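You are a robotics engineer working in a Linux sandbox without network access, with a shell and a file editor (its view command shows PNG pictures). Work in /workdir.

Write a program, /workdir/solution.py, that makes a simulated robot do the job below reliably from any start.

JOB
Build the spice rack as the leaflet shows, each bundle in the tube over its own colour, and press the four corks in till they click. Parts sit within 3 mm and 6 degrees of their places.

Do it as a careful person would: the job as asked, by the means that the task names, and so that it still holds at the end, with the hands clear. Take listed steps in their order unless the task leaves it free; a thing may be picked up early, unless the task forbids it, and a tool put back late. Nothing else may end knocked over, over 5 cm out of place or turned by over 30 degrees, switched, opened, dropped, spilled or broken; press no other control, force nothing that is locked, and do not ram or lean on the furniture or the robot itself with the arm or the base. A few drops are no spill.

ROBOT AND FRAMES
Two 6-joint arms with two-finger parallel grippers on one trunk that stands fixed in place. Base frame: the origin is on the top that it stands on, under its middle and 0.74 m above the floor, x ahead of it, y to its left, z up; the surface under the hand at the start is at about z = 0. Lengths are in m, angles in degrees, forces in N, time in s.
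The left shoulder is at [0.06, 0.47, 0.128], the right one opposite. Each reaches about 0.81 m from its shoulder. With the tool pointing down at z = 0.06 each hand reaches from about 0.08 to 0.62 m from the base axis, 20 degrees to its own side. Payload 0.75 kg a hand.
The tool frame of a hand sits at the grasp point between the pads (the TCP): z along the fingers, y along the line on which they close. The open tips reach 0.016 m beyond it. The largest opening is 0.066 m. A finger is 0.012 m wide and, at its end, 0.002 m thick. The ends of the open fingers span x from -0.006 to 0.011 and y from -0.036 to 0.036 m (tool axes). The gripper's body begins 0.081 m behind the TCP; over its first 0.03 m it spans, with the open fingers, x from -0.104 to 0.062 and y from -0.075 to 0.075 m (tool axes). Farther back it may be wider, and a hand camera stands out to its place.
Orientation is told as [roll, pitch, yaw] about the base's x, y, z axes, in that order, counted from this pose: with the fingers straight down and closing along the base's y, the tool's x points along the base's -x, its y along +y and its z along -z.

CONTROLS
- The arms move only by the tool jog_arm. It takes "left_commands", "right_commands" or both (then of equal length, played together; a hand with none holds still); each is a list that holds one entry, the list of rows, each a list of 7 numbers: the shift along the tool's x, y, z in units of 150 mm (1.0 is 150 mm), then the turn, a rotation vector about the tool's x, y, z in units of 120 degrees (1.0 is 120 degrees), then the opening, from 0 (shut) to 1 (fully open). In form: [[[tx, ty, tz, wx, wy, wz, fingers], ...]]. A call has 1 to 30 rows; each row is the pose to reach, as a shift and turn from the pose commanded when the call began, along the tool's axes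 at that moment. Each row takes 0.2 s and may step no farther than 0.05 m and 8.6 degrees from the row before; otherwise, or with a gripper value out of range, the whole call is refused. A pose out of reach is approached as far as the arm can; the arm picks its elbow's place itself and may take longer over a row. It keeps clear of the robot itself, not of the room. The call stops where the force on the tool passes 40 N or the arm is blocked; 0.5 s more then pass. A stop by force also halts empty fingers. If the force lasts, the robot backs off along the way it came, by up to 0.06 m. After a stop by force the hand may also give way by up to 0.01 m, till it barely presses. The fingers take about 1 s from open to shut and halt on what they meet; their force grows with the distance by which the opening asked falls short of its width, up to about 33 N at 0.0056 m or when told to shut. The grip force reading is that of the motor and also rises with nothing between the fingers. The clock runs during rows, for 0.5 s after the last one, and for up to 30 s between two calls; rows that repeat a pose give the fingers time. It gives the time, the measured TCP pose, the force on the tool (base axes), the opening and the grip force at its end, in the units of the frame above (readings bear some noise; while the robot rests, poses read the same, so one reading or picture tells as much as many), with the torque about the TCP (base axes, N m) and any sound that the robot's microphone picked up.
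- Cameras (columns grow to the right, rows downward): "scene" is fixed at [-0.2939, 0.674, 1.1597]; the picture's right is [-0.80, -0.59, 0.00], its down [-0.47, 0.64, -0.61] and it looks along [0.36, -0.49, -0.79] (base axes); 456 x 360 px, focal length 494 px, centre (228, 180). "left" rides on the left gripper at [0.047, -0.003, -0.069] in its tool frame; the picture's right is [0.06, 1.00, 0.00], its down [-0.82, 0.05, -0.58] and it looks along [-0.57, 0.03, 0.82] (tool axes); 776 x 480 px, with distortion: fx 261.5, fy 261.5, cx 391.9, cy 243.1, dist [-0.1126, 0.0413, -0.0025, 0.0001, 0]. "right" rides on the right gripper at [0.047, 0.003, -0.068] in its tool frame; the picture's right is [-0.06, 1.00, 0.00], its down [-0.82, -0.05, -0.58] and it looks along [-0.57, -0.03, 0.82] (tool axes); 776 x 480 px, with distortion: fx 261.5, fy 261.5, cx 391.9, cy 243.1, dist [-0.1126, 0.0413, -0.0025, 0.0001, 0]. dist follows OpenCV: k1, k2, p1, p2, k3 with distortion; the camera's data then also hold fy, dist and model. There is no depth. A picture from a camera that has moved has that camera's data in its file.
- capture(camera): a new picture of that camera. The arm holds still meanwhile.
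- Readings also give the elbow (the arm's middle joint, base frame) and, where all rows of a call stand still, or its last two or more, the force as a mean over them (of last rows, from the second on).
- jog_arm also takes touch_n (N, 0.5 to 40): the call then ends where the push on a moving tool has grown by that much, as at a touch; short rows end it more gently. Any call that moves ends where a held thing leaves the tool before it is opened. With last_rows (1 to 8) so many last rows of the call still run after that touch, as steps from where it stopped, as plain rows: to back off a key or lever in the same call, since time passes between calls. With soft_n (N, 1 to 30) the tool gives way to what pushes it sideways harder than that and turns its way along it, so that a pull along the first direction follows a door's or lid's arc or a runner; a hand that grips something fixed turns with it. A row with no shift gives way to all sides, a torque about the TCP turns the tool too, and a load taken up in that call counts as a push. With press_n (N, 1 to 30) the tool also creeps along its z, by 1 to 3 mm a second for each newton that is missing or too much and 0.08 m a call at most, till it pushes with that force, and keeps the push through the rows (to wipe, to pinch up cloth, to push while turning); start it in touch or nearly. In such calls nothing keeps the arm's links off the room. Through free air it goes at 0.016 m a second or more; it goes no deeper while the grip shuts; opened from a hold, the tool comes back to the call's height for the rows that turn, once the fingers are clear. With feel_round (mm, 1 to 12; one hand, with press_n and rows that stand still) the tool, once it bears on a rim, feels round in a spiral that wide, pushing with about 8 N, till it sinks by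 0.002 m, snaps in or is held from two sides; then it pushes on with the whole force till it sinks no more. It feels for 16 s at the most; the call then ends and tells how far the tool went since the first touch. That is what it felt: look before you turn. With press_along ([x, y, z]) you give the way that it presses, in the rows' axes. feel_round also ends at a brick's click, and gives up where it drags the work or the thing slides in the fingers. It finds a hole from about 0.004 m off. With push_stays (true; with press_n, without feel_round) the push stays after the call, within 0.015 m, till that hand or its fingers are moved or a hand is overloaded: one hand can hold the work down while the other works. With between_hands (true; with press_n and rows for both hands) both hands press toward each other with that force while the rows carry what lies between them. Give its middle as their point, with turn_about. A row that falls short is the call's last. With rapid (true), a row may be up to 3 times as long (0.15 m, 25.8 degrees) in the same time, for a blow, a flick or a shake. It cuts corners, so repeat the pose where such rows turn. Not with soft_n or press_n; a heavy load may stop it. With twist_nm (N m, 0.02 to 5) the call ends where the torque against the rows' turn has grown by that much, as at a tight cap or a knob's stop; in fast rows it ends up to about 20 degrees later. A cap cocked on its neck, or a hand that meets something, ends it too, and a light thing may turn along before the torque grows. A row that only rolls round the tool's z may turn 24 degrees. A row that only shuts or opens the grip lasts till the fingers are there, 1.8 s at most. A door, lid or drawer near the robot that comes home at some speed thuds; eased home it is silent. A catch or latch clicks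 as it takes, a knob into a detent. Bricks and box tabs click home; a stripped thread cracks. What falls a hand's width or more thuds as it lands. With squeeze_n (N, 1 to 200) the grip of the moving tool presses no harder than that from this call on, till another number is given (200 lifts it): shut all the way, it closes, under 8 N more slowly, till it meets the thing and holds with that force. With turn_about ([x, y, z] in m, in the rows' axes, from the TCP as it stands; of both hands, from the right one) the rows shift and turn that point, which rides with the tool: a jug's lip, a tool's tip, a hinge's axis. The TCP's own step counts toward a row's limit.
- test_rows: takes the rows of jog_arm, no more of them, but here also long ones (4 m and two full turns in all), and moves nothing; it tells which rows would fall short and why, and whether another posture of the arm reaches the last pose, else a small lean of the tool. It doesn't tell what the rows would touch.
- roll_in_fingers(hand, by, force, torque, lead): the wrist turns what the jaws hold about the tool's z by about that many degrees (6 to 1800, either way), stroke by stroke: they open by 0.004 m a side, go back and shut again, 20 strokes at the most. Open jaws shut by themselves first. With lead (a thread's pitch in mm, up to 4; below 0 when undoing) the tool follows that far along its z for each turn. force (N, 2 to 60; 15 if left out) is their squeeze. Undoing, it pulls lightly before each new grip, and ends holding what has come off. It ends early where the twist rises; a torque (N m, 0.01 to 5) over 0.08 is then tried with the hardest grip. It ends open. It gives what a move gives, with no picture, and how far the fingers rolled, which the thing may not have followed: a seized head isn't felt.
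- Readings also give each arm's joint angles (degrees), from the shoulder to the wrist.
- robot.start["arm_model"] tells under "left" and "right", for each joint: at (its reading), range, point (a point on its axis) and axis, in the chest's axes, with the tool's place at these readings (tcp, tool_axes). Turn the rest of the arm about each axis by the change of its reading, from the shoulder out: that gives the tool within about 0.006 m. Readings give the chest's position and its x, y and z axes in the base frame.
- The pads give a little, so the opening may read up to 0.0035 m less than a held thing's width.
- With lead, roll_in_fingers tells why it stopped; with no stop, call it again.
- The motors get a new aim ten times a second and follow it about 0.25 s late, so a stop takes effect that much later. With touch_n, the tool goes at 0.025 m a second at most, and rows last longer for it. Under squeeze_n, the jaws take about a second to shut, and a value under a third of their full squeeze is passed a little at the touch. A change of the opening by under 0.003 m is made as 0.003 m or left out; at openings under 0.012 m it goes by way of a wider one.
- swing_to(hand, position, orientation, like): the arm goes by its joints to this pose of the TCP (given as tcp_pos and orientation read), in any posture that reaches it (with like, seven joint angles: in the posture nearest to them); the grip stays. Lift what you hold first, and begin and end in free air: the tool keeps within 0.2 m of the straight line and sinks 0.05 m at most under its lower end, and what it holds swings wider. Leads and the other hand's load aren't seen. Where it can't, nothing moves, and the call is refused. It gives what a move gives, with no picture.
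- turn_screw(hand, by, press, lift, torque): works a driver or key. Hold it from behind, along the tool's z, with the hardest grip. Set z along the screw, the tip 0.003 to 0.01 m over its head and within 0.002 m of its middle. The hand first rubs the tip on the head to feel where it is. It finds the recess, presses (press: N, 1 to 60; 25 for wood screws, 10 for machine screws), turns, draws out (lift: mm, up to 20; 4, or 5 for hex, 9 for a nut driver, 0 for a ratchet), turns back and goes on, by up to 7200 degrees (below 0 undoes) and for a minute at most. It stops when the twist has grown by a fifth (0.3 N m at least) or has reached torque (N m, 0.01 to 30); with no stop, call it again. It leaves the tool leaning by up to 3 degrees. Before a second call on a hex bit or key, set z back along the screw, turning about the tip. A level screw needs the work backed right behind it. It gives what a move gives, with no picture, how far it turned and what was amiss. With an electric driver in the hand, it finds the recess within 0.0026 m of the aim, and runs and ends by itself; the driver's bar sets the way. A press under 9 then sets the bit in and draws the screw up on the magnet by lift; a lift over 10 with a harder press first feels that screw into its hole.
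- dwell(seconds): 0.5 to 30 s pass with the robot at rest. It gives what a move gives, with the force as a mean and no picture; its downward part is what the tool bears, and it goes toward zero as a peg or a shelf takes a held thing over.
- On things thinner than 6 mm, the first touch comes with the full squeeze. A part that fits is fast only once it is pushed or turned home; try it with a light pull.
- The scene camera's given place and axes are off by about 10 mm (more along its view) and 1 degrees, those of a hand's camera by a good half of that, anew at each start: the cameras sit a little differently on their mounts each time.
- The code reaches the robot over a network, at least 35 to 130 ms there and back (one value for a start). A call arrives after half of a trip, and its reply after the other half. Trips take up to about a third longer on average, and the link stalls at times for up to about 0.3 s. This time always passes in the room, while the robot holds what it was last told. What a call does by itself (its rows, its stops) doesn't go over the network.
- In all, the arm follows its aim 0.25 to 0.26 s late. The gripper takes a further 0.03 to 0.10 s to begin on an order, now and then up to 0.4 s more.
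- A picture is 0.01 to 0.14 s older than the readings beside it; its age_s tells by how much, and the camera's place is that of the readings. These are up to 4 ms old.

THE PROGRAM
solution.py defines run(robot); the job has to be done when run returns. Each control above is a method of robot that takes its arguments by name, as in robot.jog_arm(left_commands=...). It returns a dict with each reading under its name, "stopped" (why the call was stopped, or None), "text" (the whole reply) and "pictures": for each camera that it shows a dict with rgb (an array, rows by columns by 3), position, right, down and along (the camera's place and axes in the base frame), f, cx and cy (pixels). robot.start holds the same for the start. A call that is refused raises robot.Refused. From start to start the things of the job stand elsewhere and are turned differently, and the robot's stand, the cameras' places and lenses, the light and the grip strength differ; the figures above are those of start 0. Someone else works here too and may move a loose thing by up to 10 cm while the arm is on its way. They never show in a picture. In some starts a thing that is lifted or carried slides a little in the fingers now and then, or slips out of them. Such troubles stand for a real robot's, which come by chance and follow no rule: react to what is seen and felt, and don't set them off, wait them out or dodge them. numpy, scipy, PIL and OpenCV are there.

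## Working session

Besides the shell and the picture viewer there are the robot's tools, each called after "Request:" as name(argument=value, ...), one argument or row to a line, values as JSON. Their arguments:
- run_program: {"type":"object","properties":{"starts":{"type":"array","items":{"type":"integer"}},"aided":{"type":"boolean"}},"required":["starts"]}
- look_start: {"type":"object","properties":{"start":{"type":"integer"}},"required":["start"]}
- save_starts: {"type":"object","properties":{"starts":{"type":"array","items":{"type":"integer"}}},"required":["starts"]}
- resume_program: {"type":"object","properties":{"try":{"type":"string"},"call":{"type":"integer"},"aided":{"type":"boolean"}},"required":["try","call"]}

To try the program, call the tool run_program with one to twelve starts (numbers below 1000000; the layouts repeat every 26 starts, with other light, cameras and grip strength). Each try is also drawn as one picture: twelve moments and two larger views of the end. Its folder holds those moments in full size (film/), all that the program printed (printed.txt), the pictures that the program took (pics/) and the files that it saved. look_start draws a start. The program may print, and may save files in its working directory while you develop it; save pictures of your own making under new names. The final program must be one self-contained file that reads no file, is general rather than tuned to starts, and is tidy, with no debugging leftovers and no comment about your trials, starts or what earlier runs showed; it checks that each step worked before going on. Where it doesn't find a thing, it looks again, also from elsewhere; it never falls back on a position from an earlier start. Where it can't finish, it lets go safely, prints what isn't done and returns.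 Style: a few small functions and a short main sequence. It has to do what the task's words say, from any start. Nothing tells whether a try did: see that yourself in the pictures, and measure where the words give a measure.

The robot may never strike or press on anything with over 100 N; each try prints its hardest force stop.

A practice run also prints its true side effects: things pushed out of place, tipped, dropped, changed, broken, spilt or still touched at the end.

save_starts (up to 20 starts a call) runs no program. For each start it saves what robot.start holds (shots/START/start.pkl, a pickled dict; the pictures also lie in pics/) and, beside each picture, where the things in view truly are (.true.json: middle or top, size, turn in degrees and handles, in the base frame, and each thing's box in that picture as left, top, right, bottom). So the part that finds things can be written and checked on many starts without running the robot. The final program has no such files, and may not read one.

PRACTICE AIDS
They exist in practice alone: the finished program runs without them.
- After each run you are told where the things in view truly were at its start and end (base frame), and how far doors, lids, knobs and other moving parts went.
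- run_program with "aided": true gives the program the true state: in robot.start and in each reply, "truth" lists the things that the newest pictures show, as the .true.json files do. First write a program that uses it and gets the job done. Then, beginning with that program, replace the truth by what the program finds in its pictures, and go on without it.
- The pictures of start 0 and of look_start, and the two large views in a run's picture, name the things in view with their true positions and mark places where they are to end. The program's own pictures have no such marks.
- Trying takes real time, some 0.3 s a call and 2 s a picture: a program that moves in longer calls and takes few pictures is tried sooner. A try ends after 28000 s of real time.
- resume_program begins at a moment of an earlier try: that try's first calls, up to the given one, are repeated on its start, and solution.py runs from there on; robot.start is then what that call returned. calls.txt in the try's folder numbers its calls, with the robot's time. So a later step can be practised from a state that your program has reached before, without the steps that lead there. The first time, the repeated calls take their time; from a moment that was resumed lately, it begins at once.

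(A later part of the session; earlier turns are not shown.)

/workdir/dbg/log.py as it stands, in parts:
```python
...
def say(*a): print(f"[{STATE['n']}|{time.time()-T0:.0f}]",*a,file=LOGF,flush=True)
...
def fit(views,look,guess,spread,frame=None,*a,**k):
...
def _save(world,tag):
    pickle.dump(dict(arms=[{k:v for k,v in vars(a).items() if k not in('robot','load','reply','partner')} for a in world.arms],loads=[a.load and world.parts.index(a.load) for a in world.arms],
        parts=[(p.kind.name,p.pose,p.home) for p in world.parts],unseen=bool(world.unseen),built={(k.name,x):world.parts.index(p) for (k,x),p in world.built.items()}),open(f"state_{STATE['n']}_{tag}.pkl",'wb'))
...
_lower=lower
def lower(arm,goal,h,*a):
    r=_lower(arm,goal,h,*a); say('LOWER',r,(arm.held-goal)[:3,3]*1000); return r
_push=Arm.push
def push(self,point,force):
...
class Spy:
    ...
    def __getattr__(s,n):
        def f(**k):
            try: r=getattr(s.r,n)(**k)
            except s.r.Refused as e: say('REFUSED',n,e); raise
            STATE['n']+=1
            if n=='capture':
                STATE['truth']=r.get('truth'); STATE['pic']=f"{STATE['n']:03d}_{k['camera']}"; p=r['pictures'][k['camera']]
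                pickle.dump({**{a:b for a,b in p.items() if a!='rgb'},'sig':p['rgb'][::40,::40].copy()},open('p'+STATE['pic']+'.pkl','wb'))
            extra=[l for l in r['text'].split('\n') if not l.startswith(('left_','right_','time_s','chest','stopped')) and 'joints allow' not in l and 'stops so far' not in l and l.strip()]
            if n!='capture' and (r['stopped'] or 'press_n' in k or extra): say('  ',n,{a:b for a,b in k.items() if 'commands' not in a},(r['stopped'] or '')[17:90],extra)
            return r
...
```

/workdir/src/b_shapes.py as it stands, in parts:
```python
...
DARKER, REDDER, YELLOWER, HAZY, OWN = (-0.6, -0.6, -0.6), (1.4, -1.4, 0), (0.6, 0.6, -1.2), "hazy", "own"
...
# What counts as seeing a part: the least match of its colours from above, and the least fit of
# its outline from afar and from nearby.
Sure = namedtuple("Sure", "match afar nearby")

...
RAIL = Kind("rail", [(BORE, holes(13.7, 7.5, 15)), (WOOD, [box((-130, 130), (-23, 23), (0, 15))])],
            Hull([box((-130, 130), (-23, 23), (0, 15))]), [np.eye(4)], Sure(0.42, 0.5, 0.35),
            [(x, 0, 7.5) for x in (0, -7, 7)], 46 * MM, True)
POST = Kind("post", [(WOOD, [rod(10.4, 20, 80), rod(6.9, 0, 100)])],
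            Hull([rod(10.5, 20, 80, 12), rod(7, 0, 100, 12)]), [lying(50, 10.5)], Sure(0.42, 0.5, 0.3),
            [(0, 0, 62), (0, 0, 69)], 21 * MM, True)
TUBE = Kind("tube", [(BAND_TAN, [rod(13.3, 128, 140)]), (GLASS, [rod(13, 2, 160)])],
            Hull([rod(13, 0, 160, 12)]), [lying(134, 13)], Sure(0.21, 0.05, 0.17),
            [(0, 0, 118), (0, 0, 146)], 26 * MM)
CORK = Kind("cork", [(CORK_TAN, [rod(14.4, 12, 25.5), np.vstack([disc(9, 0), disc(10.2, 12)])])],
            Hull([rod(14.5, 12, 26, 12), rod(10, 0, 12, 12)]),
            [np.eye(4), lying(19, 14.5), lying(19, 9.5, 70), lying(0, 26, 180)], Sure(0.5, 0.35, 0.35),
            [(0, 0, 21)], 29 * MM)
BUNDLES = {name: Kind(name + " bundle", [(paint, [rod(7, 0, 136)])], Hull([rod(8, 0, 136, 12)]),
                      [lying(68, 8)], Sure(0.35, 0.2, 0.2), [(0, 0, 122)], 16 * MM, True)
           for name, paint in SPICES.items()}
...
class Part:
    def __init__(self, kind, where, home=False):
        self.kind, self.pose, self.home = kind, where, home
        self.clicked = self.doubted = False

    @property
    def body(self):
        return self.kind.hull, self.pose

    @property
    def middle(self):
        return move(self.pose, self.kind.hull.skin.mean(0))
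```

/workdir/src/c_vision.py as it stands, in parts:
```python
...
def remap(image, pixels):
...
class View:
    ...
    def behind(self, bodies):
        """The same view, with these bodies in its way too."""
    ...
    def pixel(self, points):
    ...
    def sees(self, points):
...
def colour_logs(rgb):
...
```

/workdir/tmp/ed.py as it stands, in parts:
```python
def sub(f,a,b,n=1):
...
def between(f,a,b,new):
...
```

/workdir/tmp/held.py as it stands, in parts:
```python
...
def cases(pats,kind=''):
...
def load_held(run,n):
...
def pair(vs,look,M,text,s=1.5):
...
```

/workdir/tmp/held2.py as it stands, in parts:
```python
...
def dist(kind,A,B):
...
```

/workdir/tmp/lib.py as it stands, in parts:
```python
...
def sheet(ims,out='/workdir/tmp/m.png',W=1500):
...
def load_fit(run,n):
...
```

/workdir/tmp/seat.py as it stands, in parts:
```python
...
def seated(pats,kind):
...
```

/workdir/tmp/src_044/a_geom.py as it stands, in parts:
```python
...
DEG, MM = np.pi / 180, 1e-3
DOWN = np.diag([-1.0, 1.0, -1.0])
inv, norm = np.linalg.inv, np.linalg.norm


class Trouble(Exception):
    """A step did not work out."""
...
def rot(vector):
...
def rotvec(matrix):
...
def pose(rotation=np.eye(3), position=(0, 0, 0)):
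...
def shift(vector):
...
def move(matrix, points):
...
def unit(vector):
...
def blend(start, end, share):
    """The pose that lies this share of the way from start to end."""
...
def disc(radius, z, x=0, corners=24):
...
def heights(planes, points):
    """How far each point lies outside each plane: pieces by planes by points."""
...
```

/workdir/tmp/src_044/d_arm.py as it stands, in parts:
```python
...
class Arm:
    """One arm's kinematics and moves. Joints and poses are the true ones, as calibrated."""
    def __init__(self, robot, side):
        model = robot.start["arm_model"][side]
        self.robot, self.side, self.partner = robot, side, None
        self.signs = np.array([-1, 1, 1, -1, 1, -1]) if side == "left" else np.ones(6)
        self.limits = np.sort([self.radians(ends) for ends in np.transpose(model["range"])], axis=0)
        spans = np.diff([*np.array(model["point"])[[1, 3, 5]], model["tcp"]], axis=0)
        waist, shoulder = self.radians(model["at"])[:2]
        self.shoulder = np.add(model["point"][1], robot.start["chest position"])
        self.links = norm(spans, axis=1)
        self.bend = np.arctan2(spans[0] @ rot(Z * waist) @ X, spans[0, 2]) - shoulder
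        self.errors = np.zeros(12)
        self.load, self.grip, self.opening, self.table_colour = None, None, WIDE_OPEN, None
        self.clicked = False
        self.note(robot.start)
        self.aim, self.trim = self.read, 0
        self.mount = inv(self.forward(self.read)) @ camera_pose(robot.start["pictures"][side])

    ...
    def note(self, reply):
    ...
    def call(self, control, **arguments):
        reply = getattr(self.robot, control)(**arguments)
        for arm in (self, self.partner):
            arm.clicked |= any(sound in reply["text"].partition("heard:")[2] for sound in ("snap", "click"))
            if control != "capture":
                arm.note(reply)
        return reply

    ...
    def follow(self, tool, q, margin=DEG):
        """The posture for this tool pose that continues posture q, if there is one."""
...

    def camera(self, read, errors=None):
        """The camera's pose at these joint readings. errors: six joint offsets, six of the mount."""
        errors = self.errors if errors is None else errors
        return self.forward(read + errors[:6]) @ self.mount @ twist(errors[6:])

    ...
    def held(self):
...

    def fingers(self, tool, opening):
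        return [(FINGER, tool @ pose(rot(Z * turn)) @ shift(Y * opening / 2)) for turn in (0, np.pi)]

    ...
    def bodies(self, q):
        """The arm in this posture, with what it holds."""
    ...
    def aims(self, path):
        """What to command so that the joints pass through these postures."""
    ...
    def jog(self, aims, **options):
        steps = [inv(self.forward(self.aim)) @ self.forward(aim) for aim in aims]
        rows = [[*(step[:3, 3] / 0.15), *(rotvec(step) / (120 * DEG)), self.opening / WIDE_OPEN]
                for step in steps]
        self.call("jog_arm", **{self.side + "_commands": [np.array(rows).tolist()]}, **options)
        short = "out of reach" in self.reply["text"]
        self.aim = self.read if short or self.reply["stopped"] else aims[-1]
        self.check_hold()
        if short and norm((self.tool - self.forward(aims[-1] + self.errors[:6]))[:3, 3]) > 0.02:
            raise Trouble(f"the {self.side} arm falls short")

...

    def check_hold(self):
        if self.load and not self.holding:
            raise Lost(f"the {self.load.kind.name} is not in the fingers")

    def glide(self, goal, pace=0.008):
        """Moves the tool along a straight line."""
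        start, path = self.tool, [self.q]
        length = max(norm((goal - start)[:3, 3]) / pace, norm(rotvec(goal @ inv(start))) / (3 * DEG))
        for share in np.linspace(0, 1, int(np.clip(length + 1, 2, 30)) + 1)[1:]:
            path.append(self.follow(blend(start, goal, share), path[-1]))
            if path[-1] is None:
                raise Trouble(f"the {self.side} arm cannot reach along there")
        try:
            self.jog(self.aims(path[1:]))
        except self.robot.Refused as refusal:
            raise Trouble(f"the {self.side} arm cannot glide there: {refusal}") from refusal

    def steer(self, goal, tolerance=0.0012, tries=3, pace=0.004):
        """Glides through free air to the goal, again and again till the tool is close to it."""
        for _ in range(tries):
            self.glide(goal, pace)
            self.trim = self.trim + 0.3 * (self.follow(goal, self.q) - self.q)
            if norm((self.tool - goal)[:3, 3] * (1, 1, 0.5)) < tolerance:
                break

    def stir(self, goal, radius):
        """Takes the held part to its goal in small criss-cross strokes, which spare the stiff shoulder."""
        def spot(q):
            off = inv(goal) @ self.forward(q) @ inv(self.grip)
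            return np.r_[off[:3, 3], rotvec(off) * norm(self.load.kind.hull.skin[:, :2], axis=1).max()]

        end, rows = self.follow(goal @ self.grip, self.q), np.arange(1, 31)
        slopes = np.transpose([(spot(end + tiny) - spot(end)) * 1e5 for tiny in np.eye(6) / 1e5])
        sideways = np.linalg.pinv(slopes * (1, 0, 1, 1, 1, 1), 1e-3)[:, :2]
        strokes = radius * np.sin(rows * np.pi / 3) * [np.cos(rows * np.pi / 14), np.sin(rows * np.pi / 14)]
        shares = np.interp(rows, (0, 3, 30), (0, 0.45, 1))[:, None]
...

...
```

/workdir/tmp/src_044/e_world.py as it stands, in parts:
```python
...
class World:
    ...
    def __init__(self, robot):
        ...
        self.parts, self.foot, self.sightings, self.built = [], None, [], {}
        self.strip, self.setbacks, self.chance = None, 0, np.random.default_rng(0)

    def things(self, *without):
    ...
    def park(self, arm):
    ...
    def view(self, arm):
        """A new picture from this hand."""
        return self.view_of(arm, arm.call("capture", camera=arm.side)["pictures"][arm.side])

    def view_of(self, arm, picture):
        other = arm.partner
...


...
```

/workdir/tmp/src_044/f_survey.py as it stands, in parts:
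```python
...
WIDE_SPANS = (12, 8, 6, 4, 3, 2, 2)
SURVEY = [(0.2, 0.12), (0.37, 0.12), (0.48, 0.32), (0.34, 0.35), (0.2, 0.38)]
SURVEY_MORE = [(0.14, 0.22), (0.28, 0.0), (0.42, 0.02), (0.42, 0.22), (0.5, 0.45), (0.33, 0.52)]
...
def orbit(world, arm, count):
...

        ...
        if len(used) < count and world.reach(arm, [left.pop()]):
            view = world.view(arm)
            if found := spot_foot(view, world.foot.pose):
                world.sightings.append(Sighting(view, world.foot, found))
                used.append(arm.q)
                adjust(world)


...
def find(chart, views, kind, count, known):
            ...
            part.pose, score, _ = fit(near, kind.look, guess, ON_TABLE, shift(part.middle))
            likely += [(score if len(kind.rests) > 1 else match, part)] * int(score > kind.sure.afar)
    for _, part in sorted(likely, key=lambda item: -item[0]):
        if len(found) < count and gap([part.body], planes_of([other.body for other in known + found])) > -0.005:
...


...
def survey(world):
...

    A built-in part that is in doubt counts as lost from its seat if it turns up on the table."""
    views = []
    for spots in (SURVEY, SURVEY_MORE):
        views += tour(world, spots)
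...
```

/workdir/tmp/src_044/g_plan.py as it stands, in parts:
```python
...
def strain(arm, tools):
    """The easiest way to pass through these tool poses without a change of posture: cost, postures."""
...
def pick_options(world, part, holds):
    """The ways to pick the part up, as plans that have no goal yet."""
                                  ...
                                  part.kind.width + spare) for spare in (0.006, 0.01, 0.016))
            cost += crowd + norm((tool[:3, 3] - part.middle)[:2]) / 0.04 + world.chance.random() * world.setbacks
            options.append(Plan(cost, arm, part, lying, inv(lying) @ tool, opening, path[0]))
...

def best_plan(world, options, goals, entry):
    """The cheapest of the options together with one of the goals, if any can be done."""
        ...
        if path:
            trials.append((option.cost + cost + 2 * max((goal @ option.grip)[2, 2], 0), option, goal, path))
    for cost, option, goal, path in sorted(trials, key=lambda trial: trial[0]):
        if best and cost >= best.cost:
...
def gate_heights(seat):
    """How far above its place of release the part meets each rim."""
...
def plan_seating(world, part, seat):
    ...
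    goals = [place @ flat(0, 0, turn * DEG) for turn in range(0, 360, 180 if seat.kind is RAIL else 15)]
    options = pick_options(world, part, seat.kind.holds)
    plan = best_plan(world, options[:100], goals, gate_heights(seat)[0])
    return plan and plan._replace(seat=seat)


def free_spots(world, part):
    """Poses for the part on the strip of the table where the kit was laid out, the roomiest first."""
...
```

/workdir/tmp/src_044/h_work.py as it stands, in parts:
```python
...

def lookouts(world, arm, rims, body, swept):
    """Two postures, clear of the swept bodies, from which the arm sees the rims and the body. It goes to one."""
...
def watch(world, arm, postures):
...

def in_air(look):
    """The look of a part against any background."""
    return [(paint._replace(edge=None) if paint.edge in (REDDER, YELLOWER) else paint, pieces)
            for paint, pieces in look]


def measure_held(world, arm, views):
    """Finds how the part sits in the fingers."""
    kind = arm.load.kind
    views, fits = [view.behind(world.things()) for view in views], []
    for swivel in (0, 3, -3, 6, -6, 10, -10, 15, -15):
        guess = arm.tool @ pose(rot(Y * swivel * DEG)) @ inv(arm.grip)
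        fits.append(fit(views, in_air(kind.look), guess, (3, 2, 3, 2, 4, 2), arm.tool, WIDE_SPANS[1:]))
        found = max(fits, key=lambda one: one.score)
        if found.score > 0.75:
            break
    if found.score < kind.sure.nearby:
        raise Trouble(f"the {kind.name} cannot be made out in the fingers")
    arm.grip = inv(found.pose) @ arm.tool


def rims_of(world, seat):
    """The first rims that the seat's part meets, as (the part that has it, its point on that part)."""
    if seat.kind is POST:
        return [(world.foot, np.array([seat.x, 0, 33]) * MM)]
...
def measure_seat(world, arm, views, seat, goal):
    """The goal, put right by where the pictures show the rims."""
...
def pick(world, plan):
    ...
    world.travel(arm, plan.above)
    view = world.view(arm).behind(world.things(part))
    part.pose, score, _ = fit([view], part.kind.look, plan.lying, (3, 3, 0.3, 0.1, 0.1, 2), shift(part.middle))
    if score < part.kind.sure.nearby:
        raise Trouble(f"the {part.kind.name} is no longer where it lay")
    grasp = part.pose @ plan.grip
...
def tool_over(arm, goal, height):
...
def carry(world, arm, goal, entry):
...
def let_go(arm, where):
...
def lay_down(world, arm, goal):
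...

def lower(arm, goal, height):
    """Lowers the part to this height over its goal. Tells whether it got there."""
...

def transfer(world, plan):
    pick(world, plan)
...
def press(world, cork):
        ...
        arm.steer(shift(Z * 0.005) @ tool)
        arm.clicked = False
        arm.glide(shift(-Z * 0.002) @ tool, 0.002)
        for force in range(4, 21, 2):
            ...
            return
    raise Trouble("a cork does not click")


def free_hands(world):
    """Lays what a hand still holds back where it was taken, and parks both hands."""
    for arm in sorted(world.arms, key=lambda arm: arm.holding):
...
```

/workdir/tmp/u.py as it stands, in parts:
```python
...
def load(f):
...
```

```bash
cd /workdir; cat > tmp/e1.py <<'EOF'
from ed import *
H='src/h_work.py'; D='src/d_arm.py'
# --- arm
sub(D,'''        self.clicked = False
        self.note(robot.start)''','''        self.heard = ""
        self.note(robot.start)''')
sub(D,'''            arm.clicked |= any(sound in reply["text"].partition("heard:")[2] for sound in ("snap", "click"))
''','''            arm.heard += reply["text"].partition("heard:")[2]
''')
sub(D,'''    def camera(self, read, errors=None):''','''    def onward(self, tool, q):
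        if (new := self.follow(tool, q)) is None:
            raise Trouble(f"the {self.side} arm cannot reach along there")
        return new

    def camera(self, read, errors=None):''')
sub(D,'''    def fingers(self, tool, opening):''','''    @property
    def holding(self):
        return bool(self.load) and -0.0055 < self.width - self.load.kind.width < 0.003

    @property
    def clicked(self):
        return "snap" in self.heard or "click" in self.heard

    def fingers(self, tool, opening):''')
sub(D,'''    @property
    def holding(self):
        return bool(self.load) and -0.0055 < self.width - self.load.kind.width < 0.003

    def check_hold''','''    def check_hold''')
sub(D,'''        self.call("jog_arm", **{self.side + "_commands": [np.array(rows).tolist()]}, **options)
''','''        try:
            self.call("jog_arm", **{self.side + "_commands": [np.array(rows).tolist()]}, **options)
        except self.robot.Refused as refusal:
            raise Trouble(f"the {self.side} arm refuses a move: {refusal}") from refusal
''')
between(D,'''            path.append(self.follow(blend(start, goal, share), path[-1]))''','''    def steer(''','''            path.append(self.onward(blend(start, goal, share), path[-1]))
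        self.jog(self.aims(path[1:]))

''')
sub(D,'''0.3 * (self.follow(goal, self.q) - self.q)''','''0.3 * (self.onward(goal, self.q) - self.q)''')
sub(D,'''        end, rows = self.follow(goal @ self.grip, self.q), np.arange(1, 31)
''','''        end, rows = self.onward(goal @ self.grip, self.q), np.arange(1, 31)
        ways = (rows / 14 + CHANCE.uniform(0, 2)) * np.pi
''')
sub(D,'''[np.cos(rows * np.pi / 14), np.sin(rows * np.pi / 14)]''','''[np.cos(ways), np.sin(ways)]''')
sub('src/a_geom.py','''inv, norm = np.linalg.inv, np.linalg.norm
''','''CHANCE = np.random.default_rng(0)
inv, norm = np.linalg.inv, np.linalg.norm
''')
sub('src/e_world.py','''        self.strip, self.setbacks, self.chance = None, 0, np.random.default_rng(0)''','''        self.strip, self.setbacks, self.close_ups = None, 0, []''')
sub('src/e_world.py','self.chance','CHANCE',0)
sub('src/g_plan.py','world.chance','CHANCE',0)
sub(H,'world.chance','CHANCE',0)
between('src/e_world.py','''        """A new picture from this hand."""''','''    def view_of''','''        """A new picture from this hand, once it has come to rest."""
        arm.call("dwell", seconds=0.8)
        return self.view_of(arm, arm.call("capture", camera=arm.side)["pictures"][arm.side])

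''')
# --- survey
sub('src/f_survey.py','''    views = []
    for spots in (SURVEY, SURVEY_MORE):''','''    views, world.close_ups = world.close_ups, []
    for spots in (SURVEY, SURVEY_MORE):''')
sub('src/f_survey.py','''            likely += [(score if len(kind.rests) > 1 else match, part)] * int(score > kind.sure.afar)
''','''            merit = score + 0.2 * (guess[2, 2] > 0.9) if len(kind.rests) > 1 else match
            likely += [(merit, part)] * int(score > kind.sure.afar)
''')
sub('src/b_shapes.py','Sure(0.5, 0.35, 0.35)','Sure(0.5, 0.35, 0.55)')
# --- planner
sub('src/g_plan.py','''            trials.append((option.cost + cost + 2 * max((goal @ option.grip)[2, 2], 0), option, goal, path))
''','''            trials.append((option.cost + cost + awkwardness(option, goal), option, goal, path))
''')
sub('src/g_plan.py','''def best_plan(''','''def awkwardness(option, goal):
    """A cost for fingers that point upward, and for a hand that hides the seat from the other one."""
    fingers = (goal @ option.grip)[:3, 2]
    away = unit((goal[:3, 3] - option.arm.partner.shoulder) * (1, 1, 0))
    return 2 * max(fingers[2], 0) + 4 * bool(option.seat) * max(fingers @ away, 0)


def best_plan(''')
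sub('src/g_plan.py','''    options = pick_options(world, part, seat.kind.holds)
    plan = best_plan(world, options[:100], goals, gate_heights(seat)[0])
    return plan and plan._replace(seat=seat)
''','''    options = [option._replace(seat=seat) for option in pick_options(world, part, seat.kind.holds)]
    return best_plan(world, options[:100], goals, gate_heights(seat)[0])
''')
# --- work
between(H,'def in_air','def rims_of','''def in_air(look):
    """The look of a part against any background."""
    return [(paint._replace(edge=OWN) if paint.mean and paint.edge != HAZY else paint, pieces)
            for paint, pieces in look]


def measure_held(world, arm, views):
    """Finds how the part sits in the fingers. It may have swivelled or slid there."""
    kind, fits = arm.load.kind, []
    views = [view.behind(world.things()) for view in views]
    for swivel, slide in SLIPS:
        guess = arm.tool @ pose(rot(Y * swivel * DEG)) @ inv(arm.grip) @ shift(Z * slide * MM)
        found = fit(views, in_air(kind.look), guess, (3, 2, 3, 2, 4, 2), arm.tool, WIDE_SPANS[1:])
        turned = norm(rotvec(inv(found.pose) @ arm.held)) / DEG
        fits.append((found.score - 0.004 * turned, found))
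        if fits[-1][0] > 0.75:
            break
    merit, found = max(fits, key=lambda pair: pair[0])
    if merit < kind.sure.nearby:
        raise Trouble(f"the {kind.name} cannot be made out in the fingers")
    arm.grip = inv(found.pose) @ arm.tool


''')
sub(H,'''def lookouts(''','''SLIPS = [(swivel, 0) for swivel in (0, 3, -3, 6, -6, 10, -10, 15, -15)] + [(0, 7), (0, -7)]


def lookouts(''')
sub(H,'''    view = world.view(arm).behind(world.things(part))
    part.pose, score, _ = fit([view], part.kind.look, plan.lying, (3, 3, 0.3, 0.1, 0.1, 2), shift(part.middle))
    if score < part.kind.sure.nearby:
''','''    view = world.view(arm)
    part.pose, score, _ = fit([view.behind(world.things(part))], part.kind.look, plan.lying,
                              (3, 3, 0.3, 0.1, 0.1, 2), shift(part.middle))
    if score < part.kind.sure.nearby:
        world.close_ups = [view]
''')
between(H,'def lower(','def transfer(','''def height_over(arm, goal):
    return (arm.held - goal)[2, 3]


def lower(arm, goal, height):
    """Lowers the part toward this height over its goal as far as it goes, stirring it where it binds."""
    while (now := height_over(arm, goal)) > max(height, 0) + 0.002:
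        target = max(now - 0.012, height)
        enough = 0.6 * now + 0.4 * target
        arm.glide(tool_over(arm, goal, target), 0.003)
        if height_over(arm, goal) > max(enough, 0.003):
            arm.stir(shift(Z * max(now - 0.008, target)) @ goal, 0.003)
        if height_over(arm, goal) > enough:
            break


def peck(arm, goal, height):
    """One try, with a light touch, at the rim this far over the goal. Tells whether the part went in."""
    arm.steer(tool_over(arm, goal, height + 0.005), tries=2)
    for depth in (0.004, 0.009):
        arm.stir(shift(Z * (height - depth)) @ goal, 0.004)
        if height_over(arm, goal) > height - 0.55 * depth:
            return False
    return True


def leant_goal(arm, goal, height):
    """The goal tipped about the fingers' closing line, to the side that suits the arm."""
    def cost(angle):
        return strain(arm, [tool_over(arm, tipped[angle], height)])[0] - abs(angle)

    tipped = {angle: goal @ pose(rot(arm.grip[:3, 1] * angle * DEG)) for angle in (12, -12, 0)}
    return tipped[min(tipped, key=cost)]


def dip(arm, goal, height):
    """Like a peck, but edge first and then set upright: a loose tube would only follow the stirring."""
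    leant = leant_goal(arm, goal, height)
    low_side = unit(leant[:3, 2] * (1, 1, 0))
    arm.steer(tool_over(arm, shift(-0.003 * low_side) @ leant, height + 0.006), tries=2)
    arm.stir(shift(0.002 * low_side + Z * (height - 0.007)) @ leant, 0.003)
    inside = height_over(arm, goal) < height - 0.004
    if inside:
        arm.glide(tool_over(arm, goal, height - 0.007), 0.001)
    return inside


def sink(arm, goal, heights):
    """Lowers a part that is past its first rim, through any further rims at these heights."""
    for height in heights:
        lower(arm, goal, height + 0.008)
        for stray in np.linspace(0, 0.003, 8):
            aside = shift(CHANCE.normal(0, stray, 3) * (1, 1, 0))
            if height_over(arm, goal) > height + 0.016 or peck(arm, aside @ goal, height):
                break
    lower(arm, goal, -0.002)


def insert(world, arm, seat, goal, spots):
    """Brings the held part into its seat; where it lands on the rim, lifts it and measures anew.

    A tube that is through the rail is never drawn back, for the rail would come along.
    Gives the goal as measured and the last views from before the part went in."""
    rim, *further = gate_heights(seat)
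    enter = peck if seat.kind in (POST, RAIL, TUBE) else dip
    for _ in range(8):
        views = watch(world, arm.partner, spots)
        measure_held(world, arm, views)
        goal = measure_seat(world, arm, views, seat, goal)
        if enter(arm, goal, rim):
            sink(arm, goal, further)
            if seat.kind in (POST, RAIL, CORK):
                measure_held(world, arm, watch(world, arm.partner, spots))
        off = abs(arm.held - goal)[:3, 3] * (0.5, 0.5, 1)
        if arm.clicked or off.max() < (rim - 0.015 if further else 0.35 * rim):
            return goal, views
        arm.glide(shift(Z * (rim + 0.008 - height_over(arm, goal))) @ arm.tool, 0.004)
        arm.steer(tool_over(arm, goal, rim + 0.014), 0.002)
    raise Trouble(f"the {seat.kind.name} does not go in")


def colour_change(points, before, view):
    """How much the view's colours at these points differ from those of an earlier view from there."""
    earlier, points = min(before, key=lambda old: norm(old.eye - view.eye)), points[view.sees(points)]
    if len(points) < 3:
        return 0
    old, new = (colour_logs(remap(one.rgb, one.pixel(points)[None]))[0] for one in (earlier, view))
    return np.median(norm((new - old) * (1, 1, 0.3), axis=1))


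def seen_seated(world, part, seat, before, after):
    """Whether the views show the part in its seat. Behind glass, a bundle shows by its colour alone."""
    glass = [guide for guide, _ in rims_of(world, seat) if guide.kind is TUBE]
    views = [view.behind(world.things(part, *glass)) for view in after]
    if part.kind in BUNDLES.values():
        points = move(part.pose, np.vstack([disc(2, z, 0, 4) for z in range(25, 132, 3)]))
        return max(colour_change(points, before, view) for view in views) > 0.055
    found = fit(views, in_air(part.kind.look), part.pose, (2, 2, 2, 2, 2, 1), shift(part.middle))
    return found.score > part.kind.sure.nearby


def place(world, plan):
    arm, part, seat, goal = plan.arm, plan.part, plan.seat, plan.goal
    entry = gate_heights(seat)[0]
    path = carry(world, arm, goal, entry)
    if seat.kind not in (POST, RAIL, TUBE):
        path.append(arm.onward(tool_over(arm, leant_goal(arm, goal, entry), entry), arm.q))
    arm.steer(tool_over(arm, goal, entry + 0.014), 0.002)
    rims = [move(guide.pose, point) for guide, point in rims_of(world, seat)]
    swept = [body for q in path for body in arm.bodies(q)]
    spots = lookouts(world, arm.partner, rims, (seat.kind.hull, arm.held), swept)
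    arm.heard, before = "", None
    with contextlib.suppress(Lost):
        goal, before = insert(world, arm, seat, goal, spots)
    part.home, part.doubted, part.clicked, world.built[seat.kind, seat.x] = True, True, arm.clicked, part
    let_go(arm, shift(Z * (seat.home - seat.release) * MM) @ goal)
    if not before or "thud" in arm.heard \\
            or not seen_seated(world, part, seat, before, watch(world, arm.partner, spots)):
        raise Trouble(f"the {part.kind.name} may have missed its seat")
    part.doubted = False


''')
sub(H,'''        arm.clicked = False
        arm.glide(shift(-Z * 0.002)''','''        arm.heard = ""
        arm.glide(shift(-Z * 0.002)''')
sub(H,'''    raise Trouble("a cork does not click")''','''    cork.doubted = True
    raise Trouble("a cork does not click")''')
between(H,'def free_hands','','''def put_back(world, arm):
    """Lays the held part where it was taken, or else on a free spot."""
    with contextlib.suppress(Trouble):
        arm.glide(shift(Z * 0.03) @ arm.tool)
    for spot in [arm.load.pose, *free_spots(world, arm.load)[:300:5]]:
        with contextlib.suppress(Trouble):
            if arm.holding:
                lay_down(world, arm, spot)


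def free_hands(world):
    """Empties and parks both hands. Tells whether they are empty."""
    for arm in sorted(world.arms, key=lambda arm: arm.holding):
        if arm.holding:
            put_back(world, arm)
        if not arm.holding:
            arm.load = None
            world.park(arm)
    return not any(arm.holding for arm in world.arms)
''')
sub('src/i_job.py','''                free_hands(world)
                follow_foot''','''                if not free_hands(world):
                    raise Trouble("there is nowhere to put a part down")
                follow_foot''')
# --- log wrappers
L='dbg/log.py'
sub(L,"loads=[a.load and world.parts.index(a.load) for a in world.arms]","loads=[world.parts.index(a.load) if a.load in world.parts else None for a in world.arms]")
sub(L,"r=_lower(arm,goal,h,*a); say('LOWER',r,(arm.held-goal)[:3,3]*1000); return r","_lower(arm,goal,h,*a); say('LOWER',height_over(arm,goal)<max(h,0)+.004,(arm.held-goal)[:3,3]*1000)")
sub(L,"_push=Arm.push","""_stir=Arm.stir
def stir(self,goal,r):
    _stir(self,goal,r); say('  stir',(self.held-goal)[:3,3]*1000,'z %.1f'%(self.held[2,3]*1000))
Arm.stir=stir
_cc=colour_change
def colour_change(*a):
    r=_cc(*a); say('  change %.3f'%r); return r
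_push=Arm.push""")
sub(L,"            STATE['n']+=1\n","            STATE['n']+=1\n")
EOF
cd tmp && python e1.py && cd .. && python build.py log && grep -n "chance\|\.clicked" src/*.py dbg/log.py tmp/seq.py; cat tmp/held.py tmp/par.sh tmp/seq.py
```

```text
1710 lines
src/b_shapes.py:99:        self.clicked = self.doubted = False
src/h_work.py:240:        if arm.clicked or off.max() < (rim - 0.015 if further else 0.35 * rim):
src/h_work.py:280:    part.home, part.doubted, part.clicked, world.built[seat.kind, seat.x] = True, True, arm.clicked, part
src/h_work.py:320:            if not (arm.clicked or arm.reply["stopped"]):
src/h_work.py:324:        if arm.clicked:
src/h_work.py:325:            cork.clicked = True
src/i_job.py:53:        if not world.built[CORK, x].clicked:
src/i_job.py:71:    missing += ["a cork's click" for part in world.built.values() if part.kind is CORK and not part.clicked]
dbg/log.py:89:    say('PUSH',self.side[0],force,r.get(self.side+'_mean force'),'tip',(move(self.tool@inv(t0),point)-point)*1000,'CLICK'*self.clicked)
from lib import *
import re,functools,lib
@functools.lru_cache(None)
def _paths(run):
    d=f'/workdir/runs/{run}'
    mine=sorted(glob.glob(d+'/p*_*.pkl'),key=lambda f:int(f.split('/p')[-1].split('_')[0])); pngs=sorted([f for f in glob.glob(d+'/pics/*.png') if '/000_' not in f],key=lambda f:int(f.split('/')[-1].split('_')[0]))
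    return {m.split('/p')[-1][:-4]:p for m,p in zip(mine,pngs[len(pngs)-len(mine):])}
lib.pic_path=lambda run,tag:_paths(run)[tag]
def cases(pats,kind=''):
    for pat in pats:
        for f in sorted(glob.glob(f'/workdir/runs/{pat}*/log.txt')):
            run=f.split('/')[3]
            for l in open(f):
                m=re.search(r'fit#(\d+) (\w+).*?\] \[.*?\] ((?:\d+ )+)sd',l)
                if '] plan ' in l: zxg=[np.array(re.search(k+r' \[(.*?)\]',l)[1].split(),float) for k in('toolz','toolx','grip')]
                if m and kind in l: TOOL[run,int(m[1])]=zxg; yield run,int(m[1]),m[2]
TOOL={}
def load_held(run,n):
    vs,kind,guess,_,_,M=load_fit(run,n); z,x,g=TOOL[run,n]; z=unit(z); y=unit(np.cross(z,x))
    return vs,kind,guess,pose(np.c_[np.cross(y,z),y,z],move(guess,g/1000)),M
def crop(v,look,M,s=1.5):
    im=show(v,look,M,s=s,pad=20); return im[::-1,::-1] if v.camera[2,1]>0 else im
def pair(vs,look,M,text,s=1.5):
    ims=[crop(v,look,M,s) for v in vs]; H=max(i.shape[0] for i in ims)
    im=np.ascontiguousarray(np.hstack([np.pad(i,((0,H-i.shape[0]),(0,1),(0,0))) for i in ims])); cv2.putText(im,text,(2,12),0,.45,(255,255,0),1); return im
if __name__=='__main__':
    import collections
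    cs=list(cases(['040','044'])); print(len(cs),collections.Counter(c[2] for c in cs))
    cols=collections.defaultdict(list)
    for run,n,name in cs:
        vs,kind,guess,tool,_,M=load_fit(run,n)
        if fit(vs,in_air(kind.look),M,(1,)*6,spans=(2,)).score<.6: continue
        for v in vs:
            for paint,pts,px,nrm in v.outline(kind.look,M):
                if paint.edge!=HAZY and paint.mean is not None:
                    cols[name].append(np.median(colour_measures(remap(v.rgb,(px-2.5*nrm)[None]))[0],0))
    for k,c in cols.items(): print(k,len(c),*np.percentile(c,[2,16,50,84,98],axis=0)[:,:3].T)
#!/bin/bash
# par.sh script: runs it over the 26 layouts on two cores
export OMP_NUM_THREADS=1 OPENBLAS_NUM_THREADS=1
timeout 560 python $1 $(seq 0 12) > o1.txt 2>&1 &
timeout 560 python $1 $(seq 13 25) > o2.txt 2>&1; wait; tail -n 14 o1.txt o2.txt | cut -c1-220
from lib import *
import lib
lib.bundle_order=lambda w:list(BUNDLES.values())
def tr(w,p):
    p.part.pose=p.goal
    if len(out)>30: raise Trouble('loop')
    if p.seat:
        out.append(f"{p.part.kind.name[0]}{p.arm.side[0]}{p.cost:.0f}"); w.built[p.seat.kind,p.seat.x]=p.part; p.part.home=True; p.part.pose=shift(Z*(p.seat.home-p.seat.release)*MM)@p.goal
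    else: out.append(f"({p.part.kind.name[0]}{p.arm.side[0]}{p.cost:.0f}>{p.part.middle[0]*100:.0f},{p.part.middle[1]*100:.0f})")
lib.transfer=tr; lib.press=lambda w,c:None
for n in map(int,sys.argv[1:]):
    w=truth_world(n); t0=time.time(); out=[]; steps=leaflet_steps(w)
    try: clear_site(w,steps); build(w,steps)
    except Trouble as e: out.append(str(e))
    print(n,*out,f'{time.time()-t0:.0f}s',flush=True)
```

```bash
cd /workdir/tmp; cat > chk.py <<'EOF'
from seat import *
import collections
def meas2(vs,kind,tool,grip):
    fits=[]; held=tool@inv(grip)
    for swivel,slide in SLIPS:
        guess=tool@pose(rot(Y*swivel*DEG))@inv(grip)@shift(Z*slide*MM)
        f=fit(vs,in_air(kind.look),guess,(3,2,3,2,4,2),tool,WIDE_SPANS[1:])
        fits.append((f.score-.004*norm(rotvec(inv(f.pose)@held))/DEG,f))
        if fits[-1][0]>.75: break
    return max(fits,key=lambda p:p[0])
if sys.argv[1]=='held':
  for kd in sys.argv[2:]:
    r=[]
    for run,n,name in cases(['044'],kd):
        vs,kind,guess,tool,M=load_held(run,n); m,f=meas2(vs,kind,tool,inv(guess)@tool); r.append(m)
        if dist(kind,f.pose,M)>2.5 or m<kind.sure.nearby+.1: print('  ',run,n,name,'%.2f'%m,'%.1f'%dist(kind,f.pose,M))
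    print(kd,len(r),np.percentile(r,[0,5,20,50]))
else:
  for kd in ('post','rail','tube','cork'):
    r=[]
    for run,b,a in seated(['040','044'],kd):
        vs,kind,guess,sp,fr,M=load_fit(run,a)
        if tuple(sp)!=(2,2,2,2,2,1): continue
        f=fit(vs,in_air(kind.look),guess,sp,fr); up=fit(vs,in_air(kind.look),shift(Z*.02)@guess,sp,fr); r.append((f.score,up.score))
        if f.score<kind.sure.nearby+.1: print('  ',run,a,'%.2f'%f.score)
    print(kd,len(r),*np.percentile(r,[0,5,20,50,95,100],axis=0).T)
EOF
export OMP_NUM_THREADS=1; (python chk.py held post rail tube cork > o1.txt 2>&1 &  python chk.py seated >o2.txt 2>&1; python chk.py held vanilla cinnamon lemon veti >> o2.txt 2>&1; wait); cat o1.txt o2.txt
cd ..; for r in runs/04[04]*; do grep -A2 "plan cork" $r/log.txt | grep "fit#.*cork" | awk '{printf "%s ", $4}'; done
```

```text
   044_start11 23 post 0.54 2.8
   044_start11 30 post 0.48 18.0
   044_start11 37 post 0.60 18.9
   044_start11 45 post 0.59 13.4
   044_start5 16 post -0.00 20.1
   044_start5 24 post 0.92 3.5
   044_start8 19 post 0.80 3.1
post 43 [-0.    0.55  0.77  0.84]
rail 20 [0.61 0.69 0.75 0.81]
   044_start10 55 tube 0.66 11.4
   044_start10 63 tube 0.59 4.0
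   044_start10 67 tube 0.69 23.7
   044_start10 82 tube 0.54 5.8
   044_start11 109 tube 0.43 7.0
tube 55 [0.43 0.5  0.59 0.63]
   044_start11 157 cork 0.76 2.7
   044_start11 168 cork 0.76 2.6
   044_start11 190 cork 0.60 2.4
   044_start4 161 cork 0.53 7.5
   044_start4 165 cork 0.51 9.2
   044_start4 169 cork 0.43 11.4
   044_start4 173 cork 0.45 11.3
   044_start4 177 cork 0.52 8.8
   044_start4 181 cork 0.60 6.6
   044_start4 185 cork 0.42 8.1
   044_start4 189 cork 0.54 11.1
   044_start5 154 cork 0.76 3.6
   044_start6 146 cork 0.62 2.6
   044_start6 150 cork 0.43 3.8
   044_start6 154 cork 0.42 13.6
   044_start6 158 cork 0.44 8.7
   044_start6 162 cork 0.47 0.3
   044_start6 166 cork 0.49 1.3
   044_start6 170 cork 0.65 3.0
   044_start6 173 cork 0.47 0.9
   044_start6 177 cork 0.54 9.7
   044_start8 212 cork 0.78 6.1
cork 70 [0.42 0.44 0.59 0.79]
post 24 [0.74 0.83 0.86 0.91 0.98 0.99] [0.33 0.35 0.37 0.42 0.47 0.48]
rail 11 [0.71 0.74 0.8  0.85 0.92 0.94] [0.09 0.1  0.12 0.15 0.21 0.21]
   044_start11 117 0.20
tube 42 [0.2  0.32 0.39 0.44 0.56 0.64] [0.06 0.06 0.1  0.13 0.2  0.23]
   040_start1 160 0.59
   040_start3 147 0.60
   040_start3 189 0.62
   044_start5 150 0.64
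   044_start6 142 0.50
   044_start7 155 0.59
   044_start7 188 0.65
   044_start9 134 0.64
cork 38 [0.5  0.59 0.65 0.7  0.81 0.81] [0.04 0.06 0.08 0.1  0.21 0.22]
vanilla 23 [0.53 0.54 0.55 0.6 ]
cinnamon 11 [0.72 0.73 0.76 0.79]
   044_start7 99 lemongrass 0.50 38.7
lemon 13 [0.5  0.5  0.64 0.76]
   044_start7 107 vetiver 0.64 13.0
   044_start7 111 vetiver 0.64 12.9
   044_start7 115 vetiver 0.70 13.5
   044_start7 119 vetiver 0.63 13.1
   044_start7 123 vetiver 0.60 12.9
   044_start7 127 vetiver 0.64 12.2
   044_start7 131 vetiver 0.64 14.3
   044_start7 135 vetiver 0.68 12.7
   044_start7 140 vetiver 0.57 29.3
veti 15 [0.56 0.56 0.6  0.64]
1.00 0.85 0.75 0.65 0.00 0.71 0.92 1.00 1.00 0.77 0.87 0.99 1.00 0.97 0.71 0.69 0.97 0.95 1.00 1.00 0.85 1.00 0.39 1.00 1.00 0.73 1.00 1.00 1.00 0.60 0.39 1.00 0.99 1.00 1.00 0.99 1.00 0.65 0.75 0.96 0.62 0.78 0.34 0.26 0.85 
```

```bash
cd /workdir/tmp; cat > chk2.py <<'EOF'
import sys; sys.argv=['x','held']
from chk import *
list(cases(['044']))
ims=[]
for run,n in [('044_start10',55),('044_start10',63),('044_start10',67),('044_start11',109),('044_start11',30),('044_start8',212)]:
    vs,kind,guess,tool,M=load_held(run,n); m,f=meas2(vs,kind,tool,inv(guess)@tool)
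    print(run,n,(f.pose-guess)[:3,3]*1000,rotvec(f.pose@inv(guess))/DEG,(M-guess)[:3,3]*1000)
    ims+=[pair(vs,kind.look,f.pose,f'new{n}',1.3),pair(vs,kind.look,M,f'old{n}',1.3)]
sheet(ims)
EOF
python chk2.py
```

```text
044_start10 55 [ -1.85  -1.77 -12.19] [-0.74 -0.4  -0.08] [-1.95 -0.75 -0.83]
044_start10 63 [ 2.01 -0.77 -6.89] [-0.59 -1.02  0.21] [ 1.74 -0.04 -2.95]
044_start10 67 [ -0.94  -1.22 -12.17] [-0.96  0.43  0.31] [-0.68 -0.14 11.5 ]
044_start11 109 [ 4.47 -5.84 -0.25] [-1.36 -1.27  0.01] [  1.12 -11.94  -0.31]
044_start11 30 [ 5.49 -3.79 12.81] [-0.64 -1.15 -0.24] [-2.59 -0.2  -2.93]
044_start8 212 [-0.23  2.55 -1.64] [9.51 2.4  0.01] [ 1.71 -2.91  0.39]
```

View /workdir/tmp/m.png

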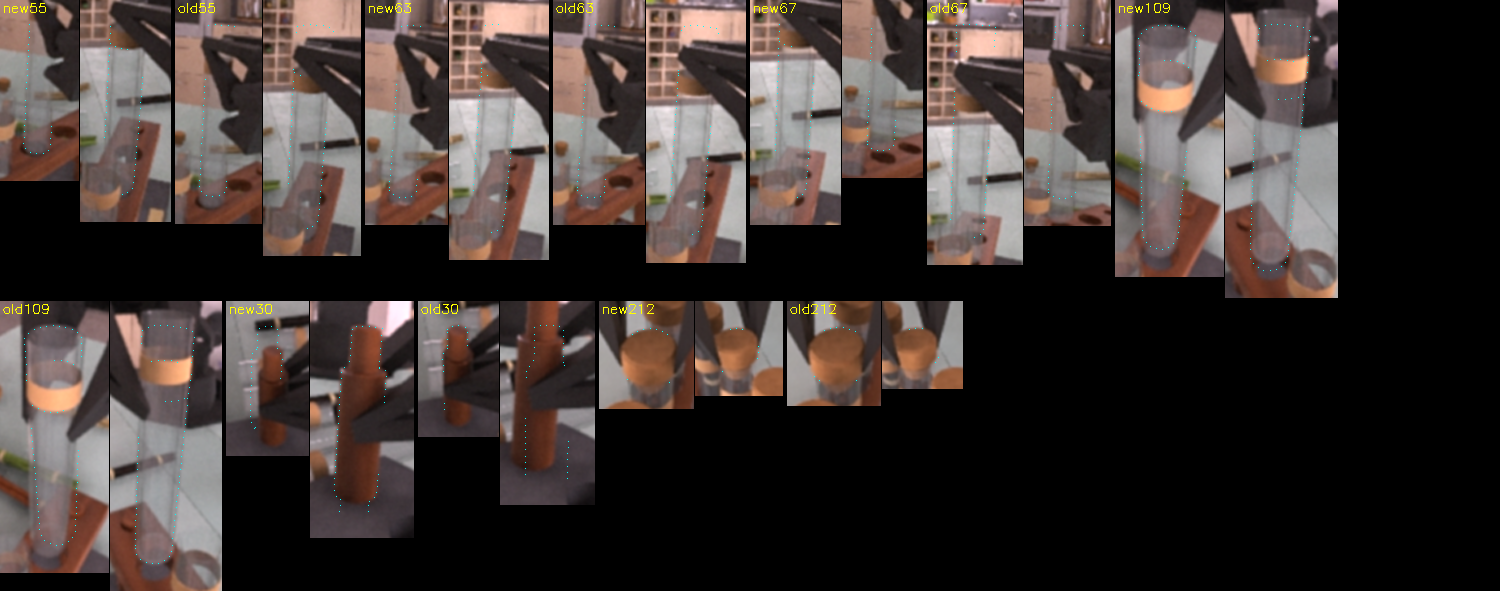

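```bash
cd /workdir; cat > tmp/e2.py <<'EOF'
from ed import *
B='src/b_shapes.py'
sub(B,'''its outline from afar and from nearby.
Sure = namedtuple("Sure", "match afar nearby")''','''its outline from afar, from nearby and in its seat.
Sure = namedtuple("Sure", "match afar nearby seated", defaults=[0])''')
sub(B,'Sure(0.42, 0.5, 0.35)','Sure(0.42, 0.5, 0.35, 0.45)')
sub(B,'Sure(0.42, 0.5, 0.3)','Sure(0.42, 0.5, 0.3, 0.58)')
sub(B,'Sure(0.21, 0.05, 0.17)','Sure(0.21, 0.05, 0.17, 0.22)')
sub(B,'Sure(0.5, 0.35, 0.55)','Sure(0.5, 0.35, 0.52, 0.35)')
sub('src/h_work.py','return found.score > part.kind.sure.nearby','return found.score > part.kind.sure.seated')
EOF
cd tmp; python e2.py; cd ..; python build.py log; cd tmp; ./par.sh seq.py
```

```text
1710 lines
==> o1.txt <==
0 pl2 pr2 rl1 tr8 tr5 tr6 tr5 vr3 lr5 cr6 (vr7>20,8) vl4 cl2 cl2 cr3 (cr7>32,-20) cl4 47s
1 pl2 pr2 rl1 tr5 tr4 (tr6>20,-28) tr3 (tr6>20,-28) tr3 vr3 vr3 cr5 lr7 cl2 cr2 cl2 cr2 40s
2 (cr6>44,-36) pl2 pr2 (rl5>26,44) rl2 tr4 tr5 tr4 (tl6>32,32) tl3 cr3 lr3 vr3 vr3 cr2 cl2 cr2 cl3 41s
3 pl1 pr4 rl1 tr7 tr3 (tr6>20,-20) tr3 (tr6>20,-24) tr3 vr3 vr3 lr4 (cr6>32,-28) cr3 cr2 cr2 cl2 cr3 45s
4 pr2 pl2 (rl8>26,12) rr5 tr3 tr4 tr3 tr4 vr3 vr4 cr5 lr4 cr2 cr2 cr2 cl3 58s
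5 pl2 pr2 rl1 tr5 tr7 (tr6>44,-40) tr3 (tr6>26,-28) tr3 vr3 vr4 (cr6>26,-32) cr3 (lr6>26,-28) lr3 cr2 cr2 cl3 cl4 41s
6 pr2 pl2 rl3 tr3 tr4 tr6 (tr6>20,-24) tr3 vr3 vr4 cr5 lr4 cr2 cr2 cl2 cl3 50s
7 pl2 pr2 rl2 tr3 tr4 tr3 (tr6>20,-16) tr3 vr3 cr3 lr3 vr4 cl2 cl2 cr2 cr3 47s
8 pl2 pr2 rr1 tr5 tr5 tr3 tr3 vr3 vr3 lr4 cr6 cr2 cl2 cl3 cr3 19s
9 pl2 pr2 (rl6>32,48) rl1 tr7 tr7 tr6 tr6 vr3 vr4 lr8 (cr6>32,-20) cr3 cr2 cl3 cr3 cl3 26s
10 pr1 pl2 (rl4>20,16) rr1 tr3 tr4 tr7 tr8 vr3 vr4 lr5 (cr6>32,-32) cr3 cr2 cl2 cl3 cl4 27s
11 pl2 pr2 rl1 tr4 (tr6>20,4) tr3 (tr6>20,-12) tr3 (tr8>20,-20) tr5 vr3 vr3 (cr6>20,-24) cr3 (lr6>32,-24) lr3 cr2 cr2 cl2 cr3 30s
12 pl1 pr2 rl3 tr4 tr6 tr7 (tr6>20,-8) tr3 vr3 vr4 lr7 (cr7>32,-24) cr4 cl2 cr2 cl2 cr3 39s

==> o2.txt <==
13 pl1 pr2 rl1 tr6 tr7 (tr5>44,-44) tr2 (tr6>44,-44) tr3 vr3 vr4 lr8 (cr6>32,-24) cr3 cl2 cr2 cr2 cl3 41s
14 pl1 pr4 (rl4>26,44) rl1 tr7 tr7 tr3 (tr6>44,-40) tr3 lr3 vr4 cr5 (vr10>26,-12) vl7 cl2 cl2 cr3 cr4 58s
15 pr2 pl2 rl4 tr3 tr4 tr6 tr3 vr3 cr4 lr4 vr4 cr2 cr2 cl2 cl3 41s
16 pl1 pr2 rl3 tr6 tr7 tr4 tr3 vr3 vr3 lr3 cr5 cl2 cr2 cr3 cr3 42s
17 pl2 pr2 rl1 tr3 tr6 tr3 tr8 vr3 lr3 vr4 cr4 cl2 cr2 cl2 cr3 57s
18 pl1 pr2 rl1 tr3 tr4 tr4 tr6 vr3 lr3 cr4 vr4 cl2 cr2 cl2 cr3 29s
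19 pl2 pr2 rl1 tr4 tr5 (tr6>20,-20) tr3 (tr6>20,-20) tr3 vr3 vr3 lr5 (cr6>32,-20) cr3 cl2 cr2 cl3 cr3 31s
20 pl1 pr2 rl3 tr5 tr5 tr4 tr5 vr3 cr3 vr4 lr4 cl2 cl2 cr2 cr3 32s
21 (tl5>20,-4) pl2 pr2 rl1 tr3 tr5 tr6 tr3 cr3 lr3 vr4 vr4 cl2 cr3 cr3 cr4 21s
22 pl2 pr3 rl1 tr4 tr5 tr7 tr3 vr3 vr3 lr4 cr5 cr2 cl2 cl2 cr3 36s
23 pl2 pr2 rl1 tr4 tr3 tr5 tr6 vr3 vr3 cr3 lr3 cl2 cl2 cr3 cr3 43s
24 pr2 pl2 rl1 tl6 tr8 tr3 (tr6>20,-16) tr3 vr3 vr3 lr5 (cr7>32,-20) cr4 cr2 cl2 cl2 cr3 27s
25 pl1 pr2 rl6 tr5 tr6 tr7 (tr6>20,-20) tr3 vr3 vr4 lr7 cr7 cl2 cr2 cr2 cl4 33s
```

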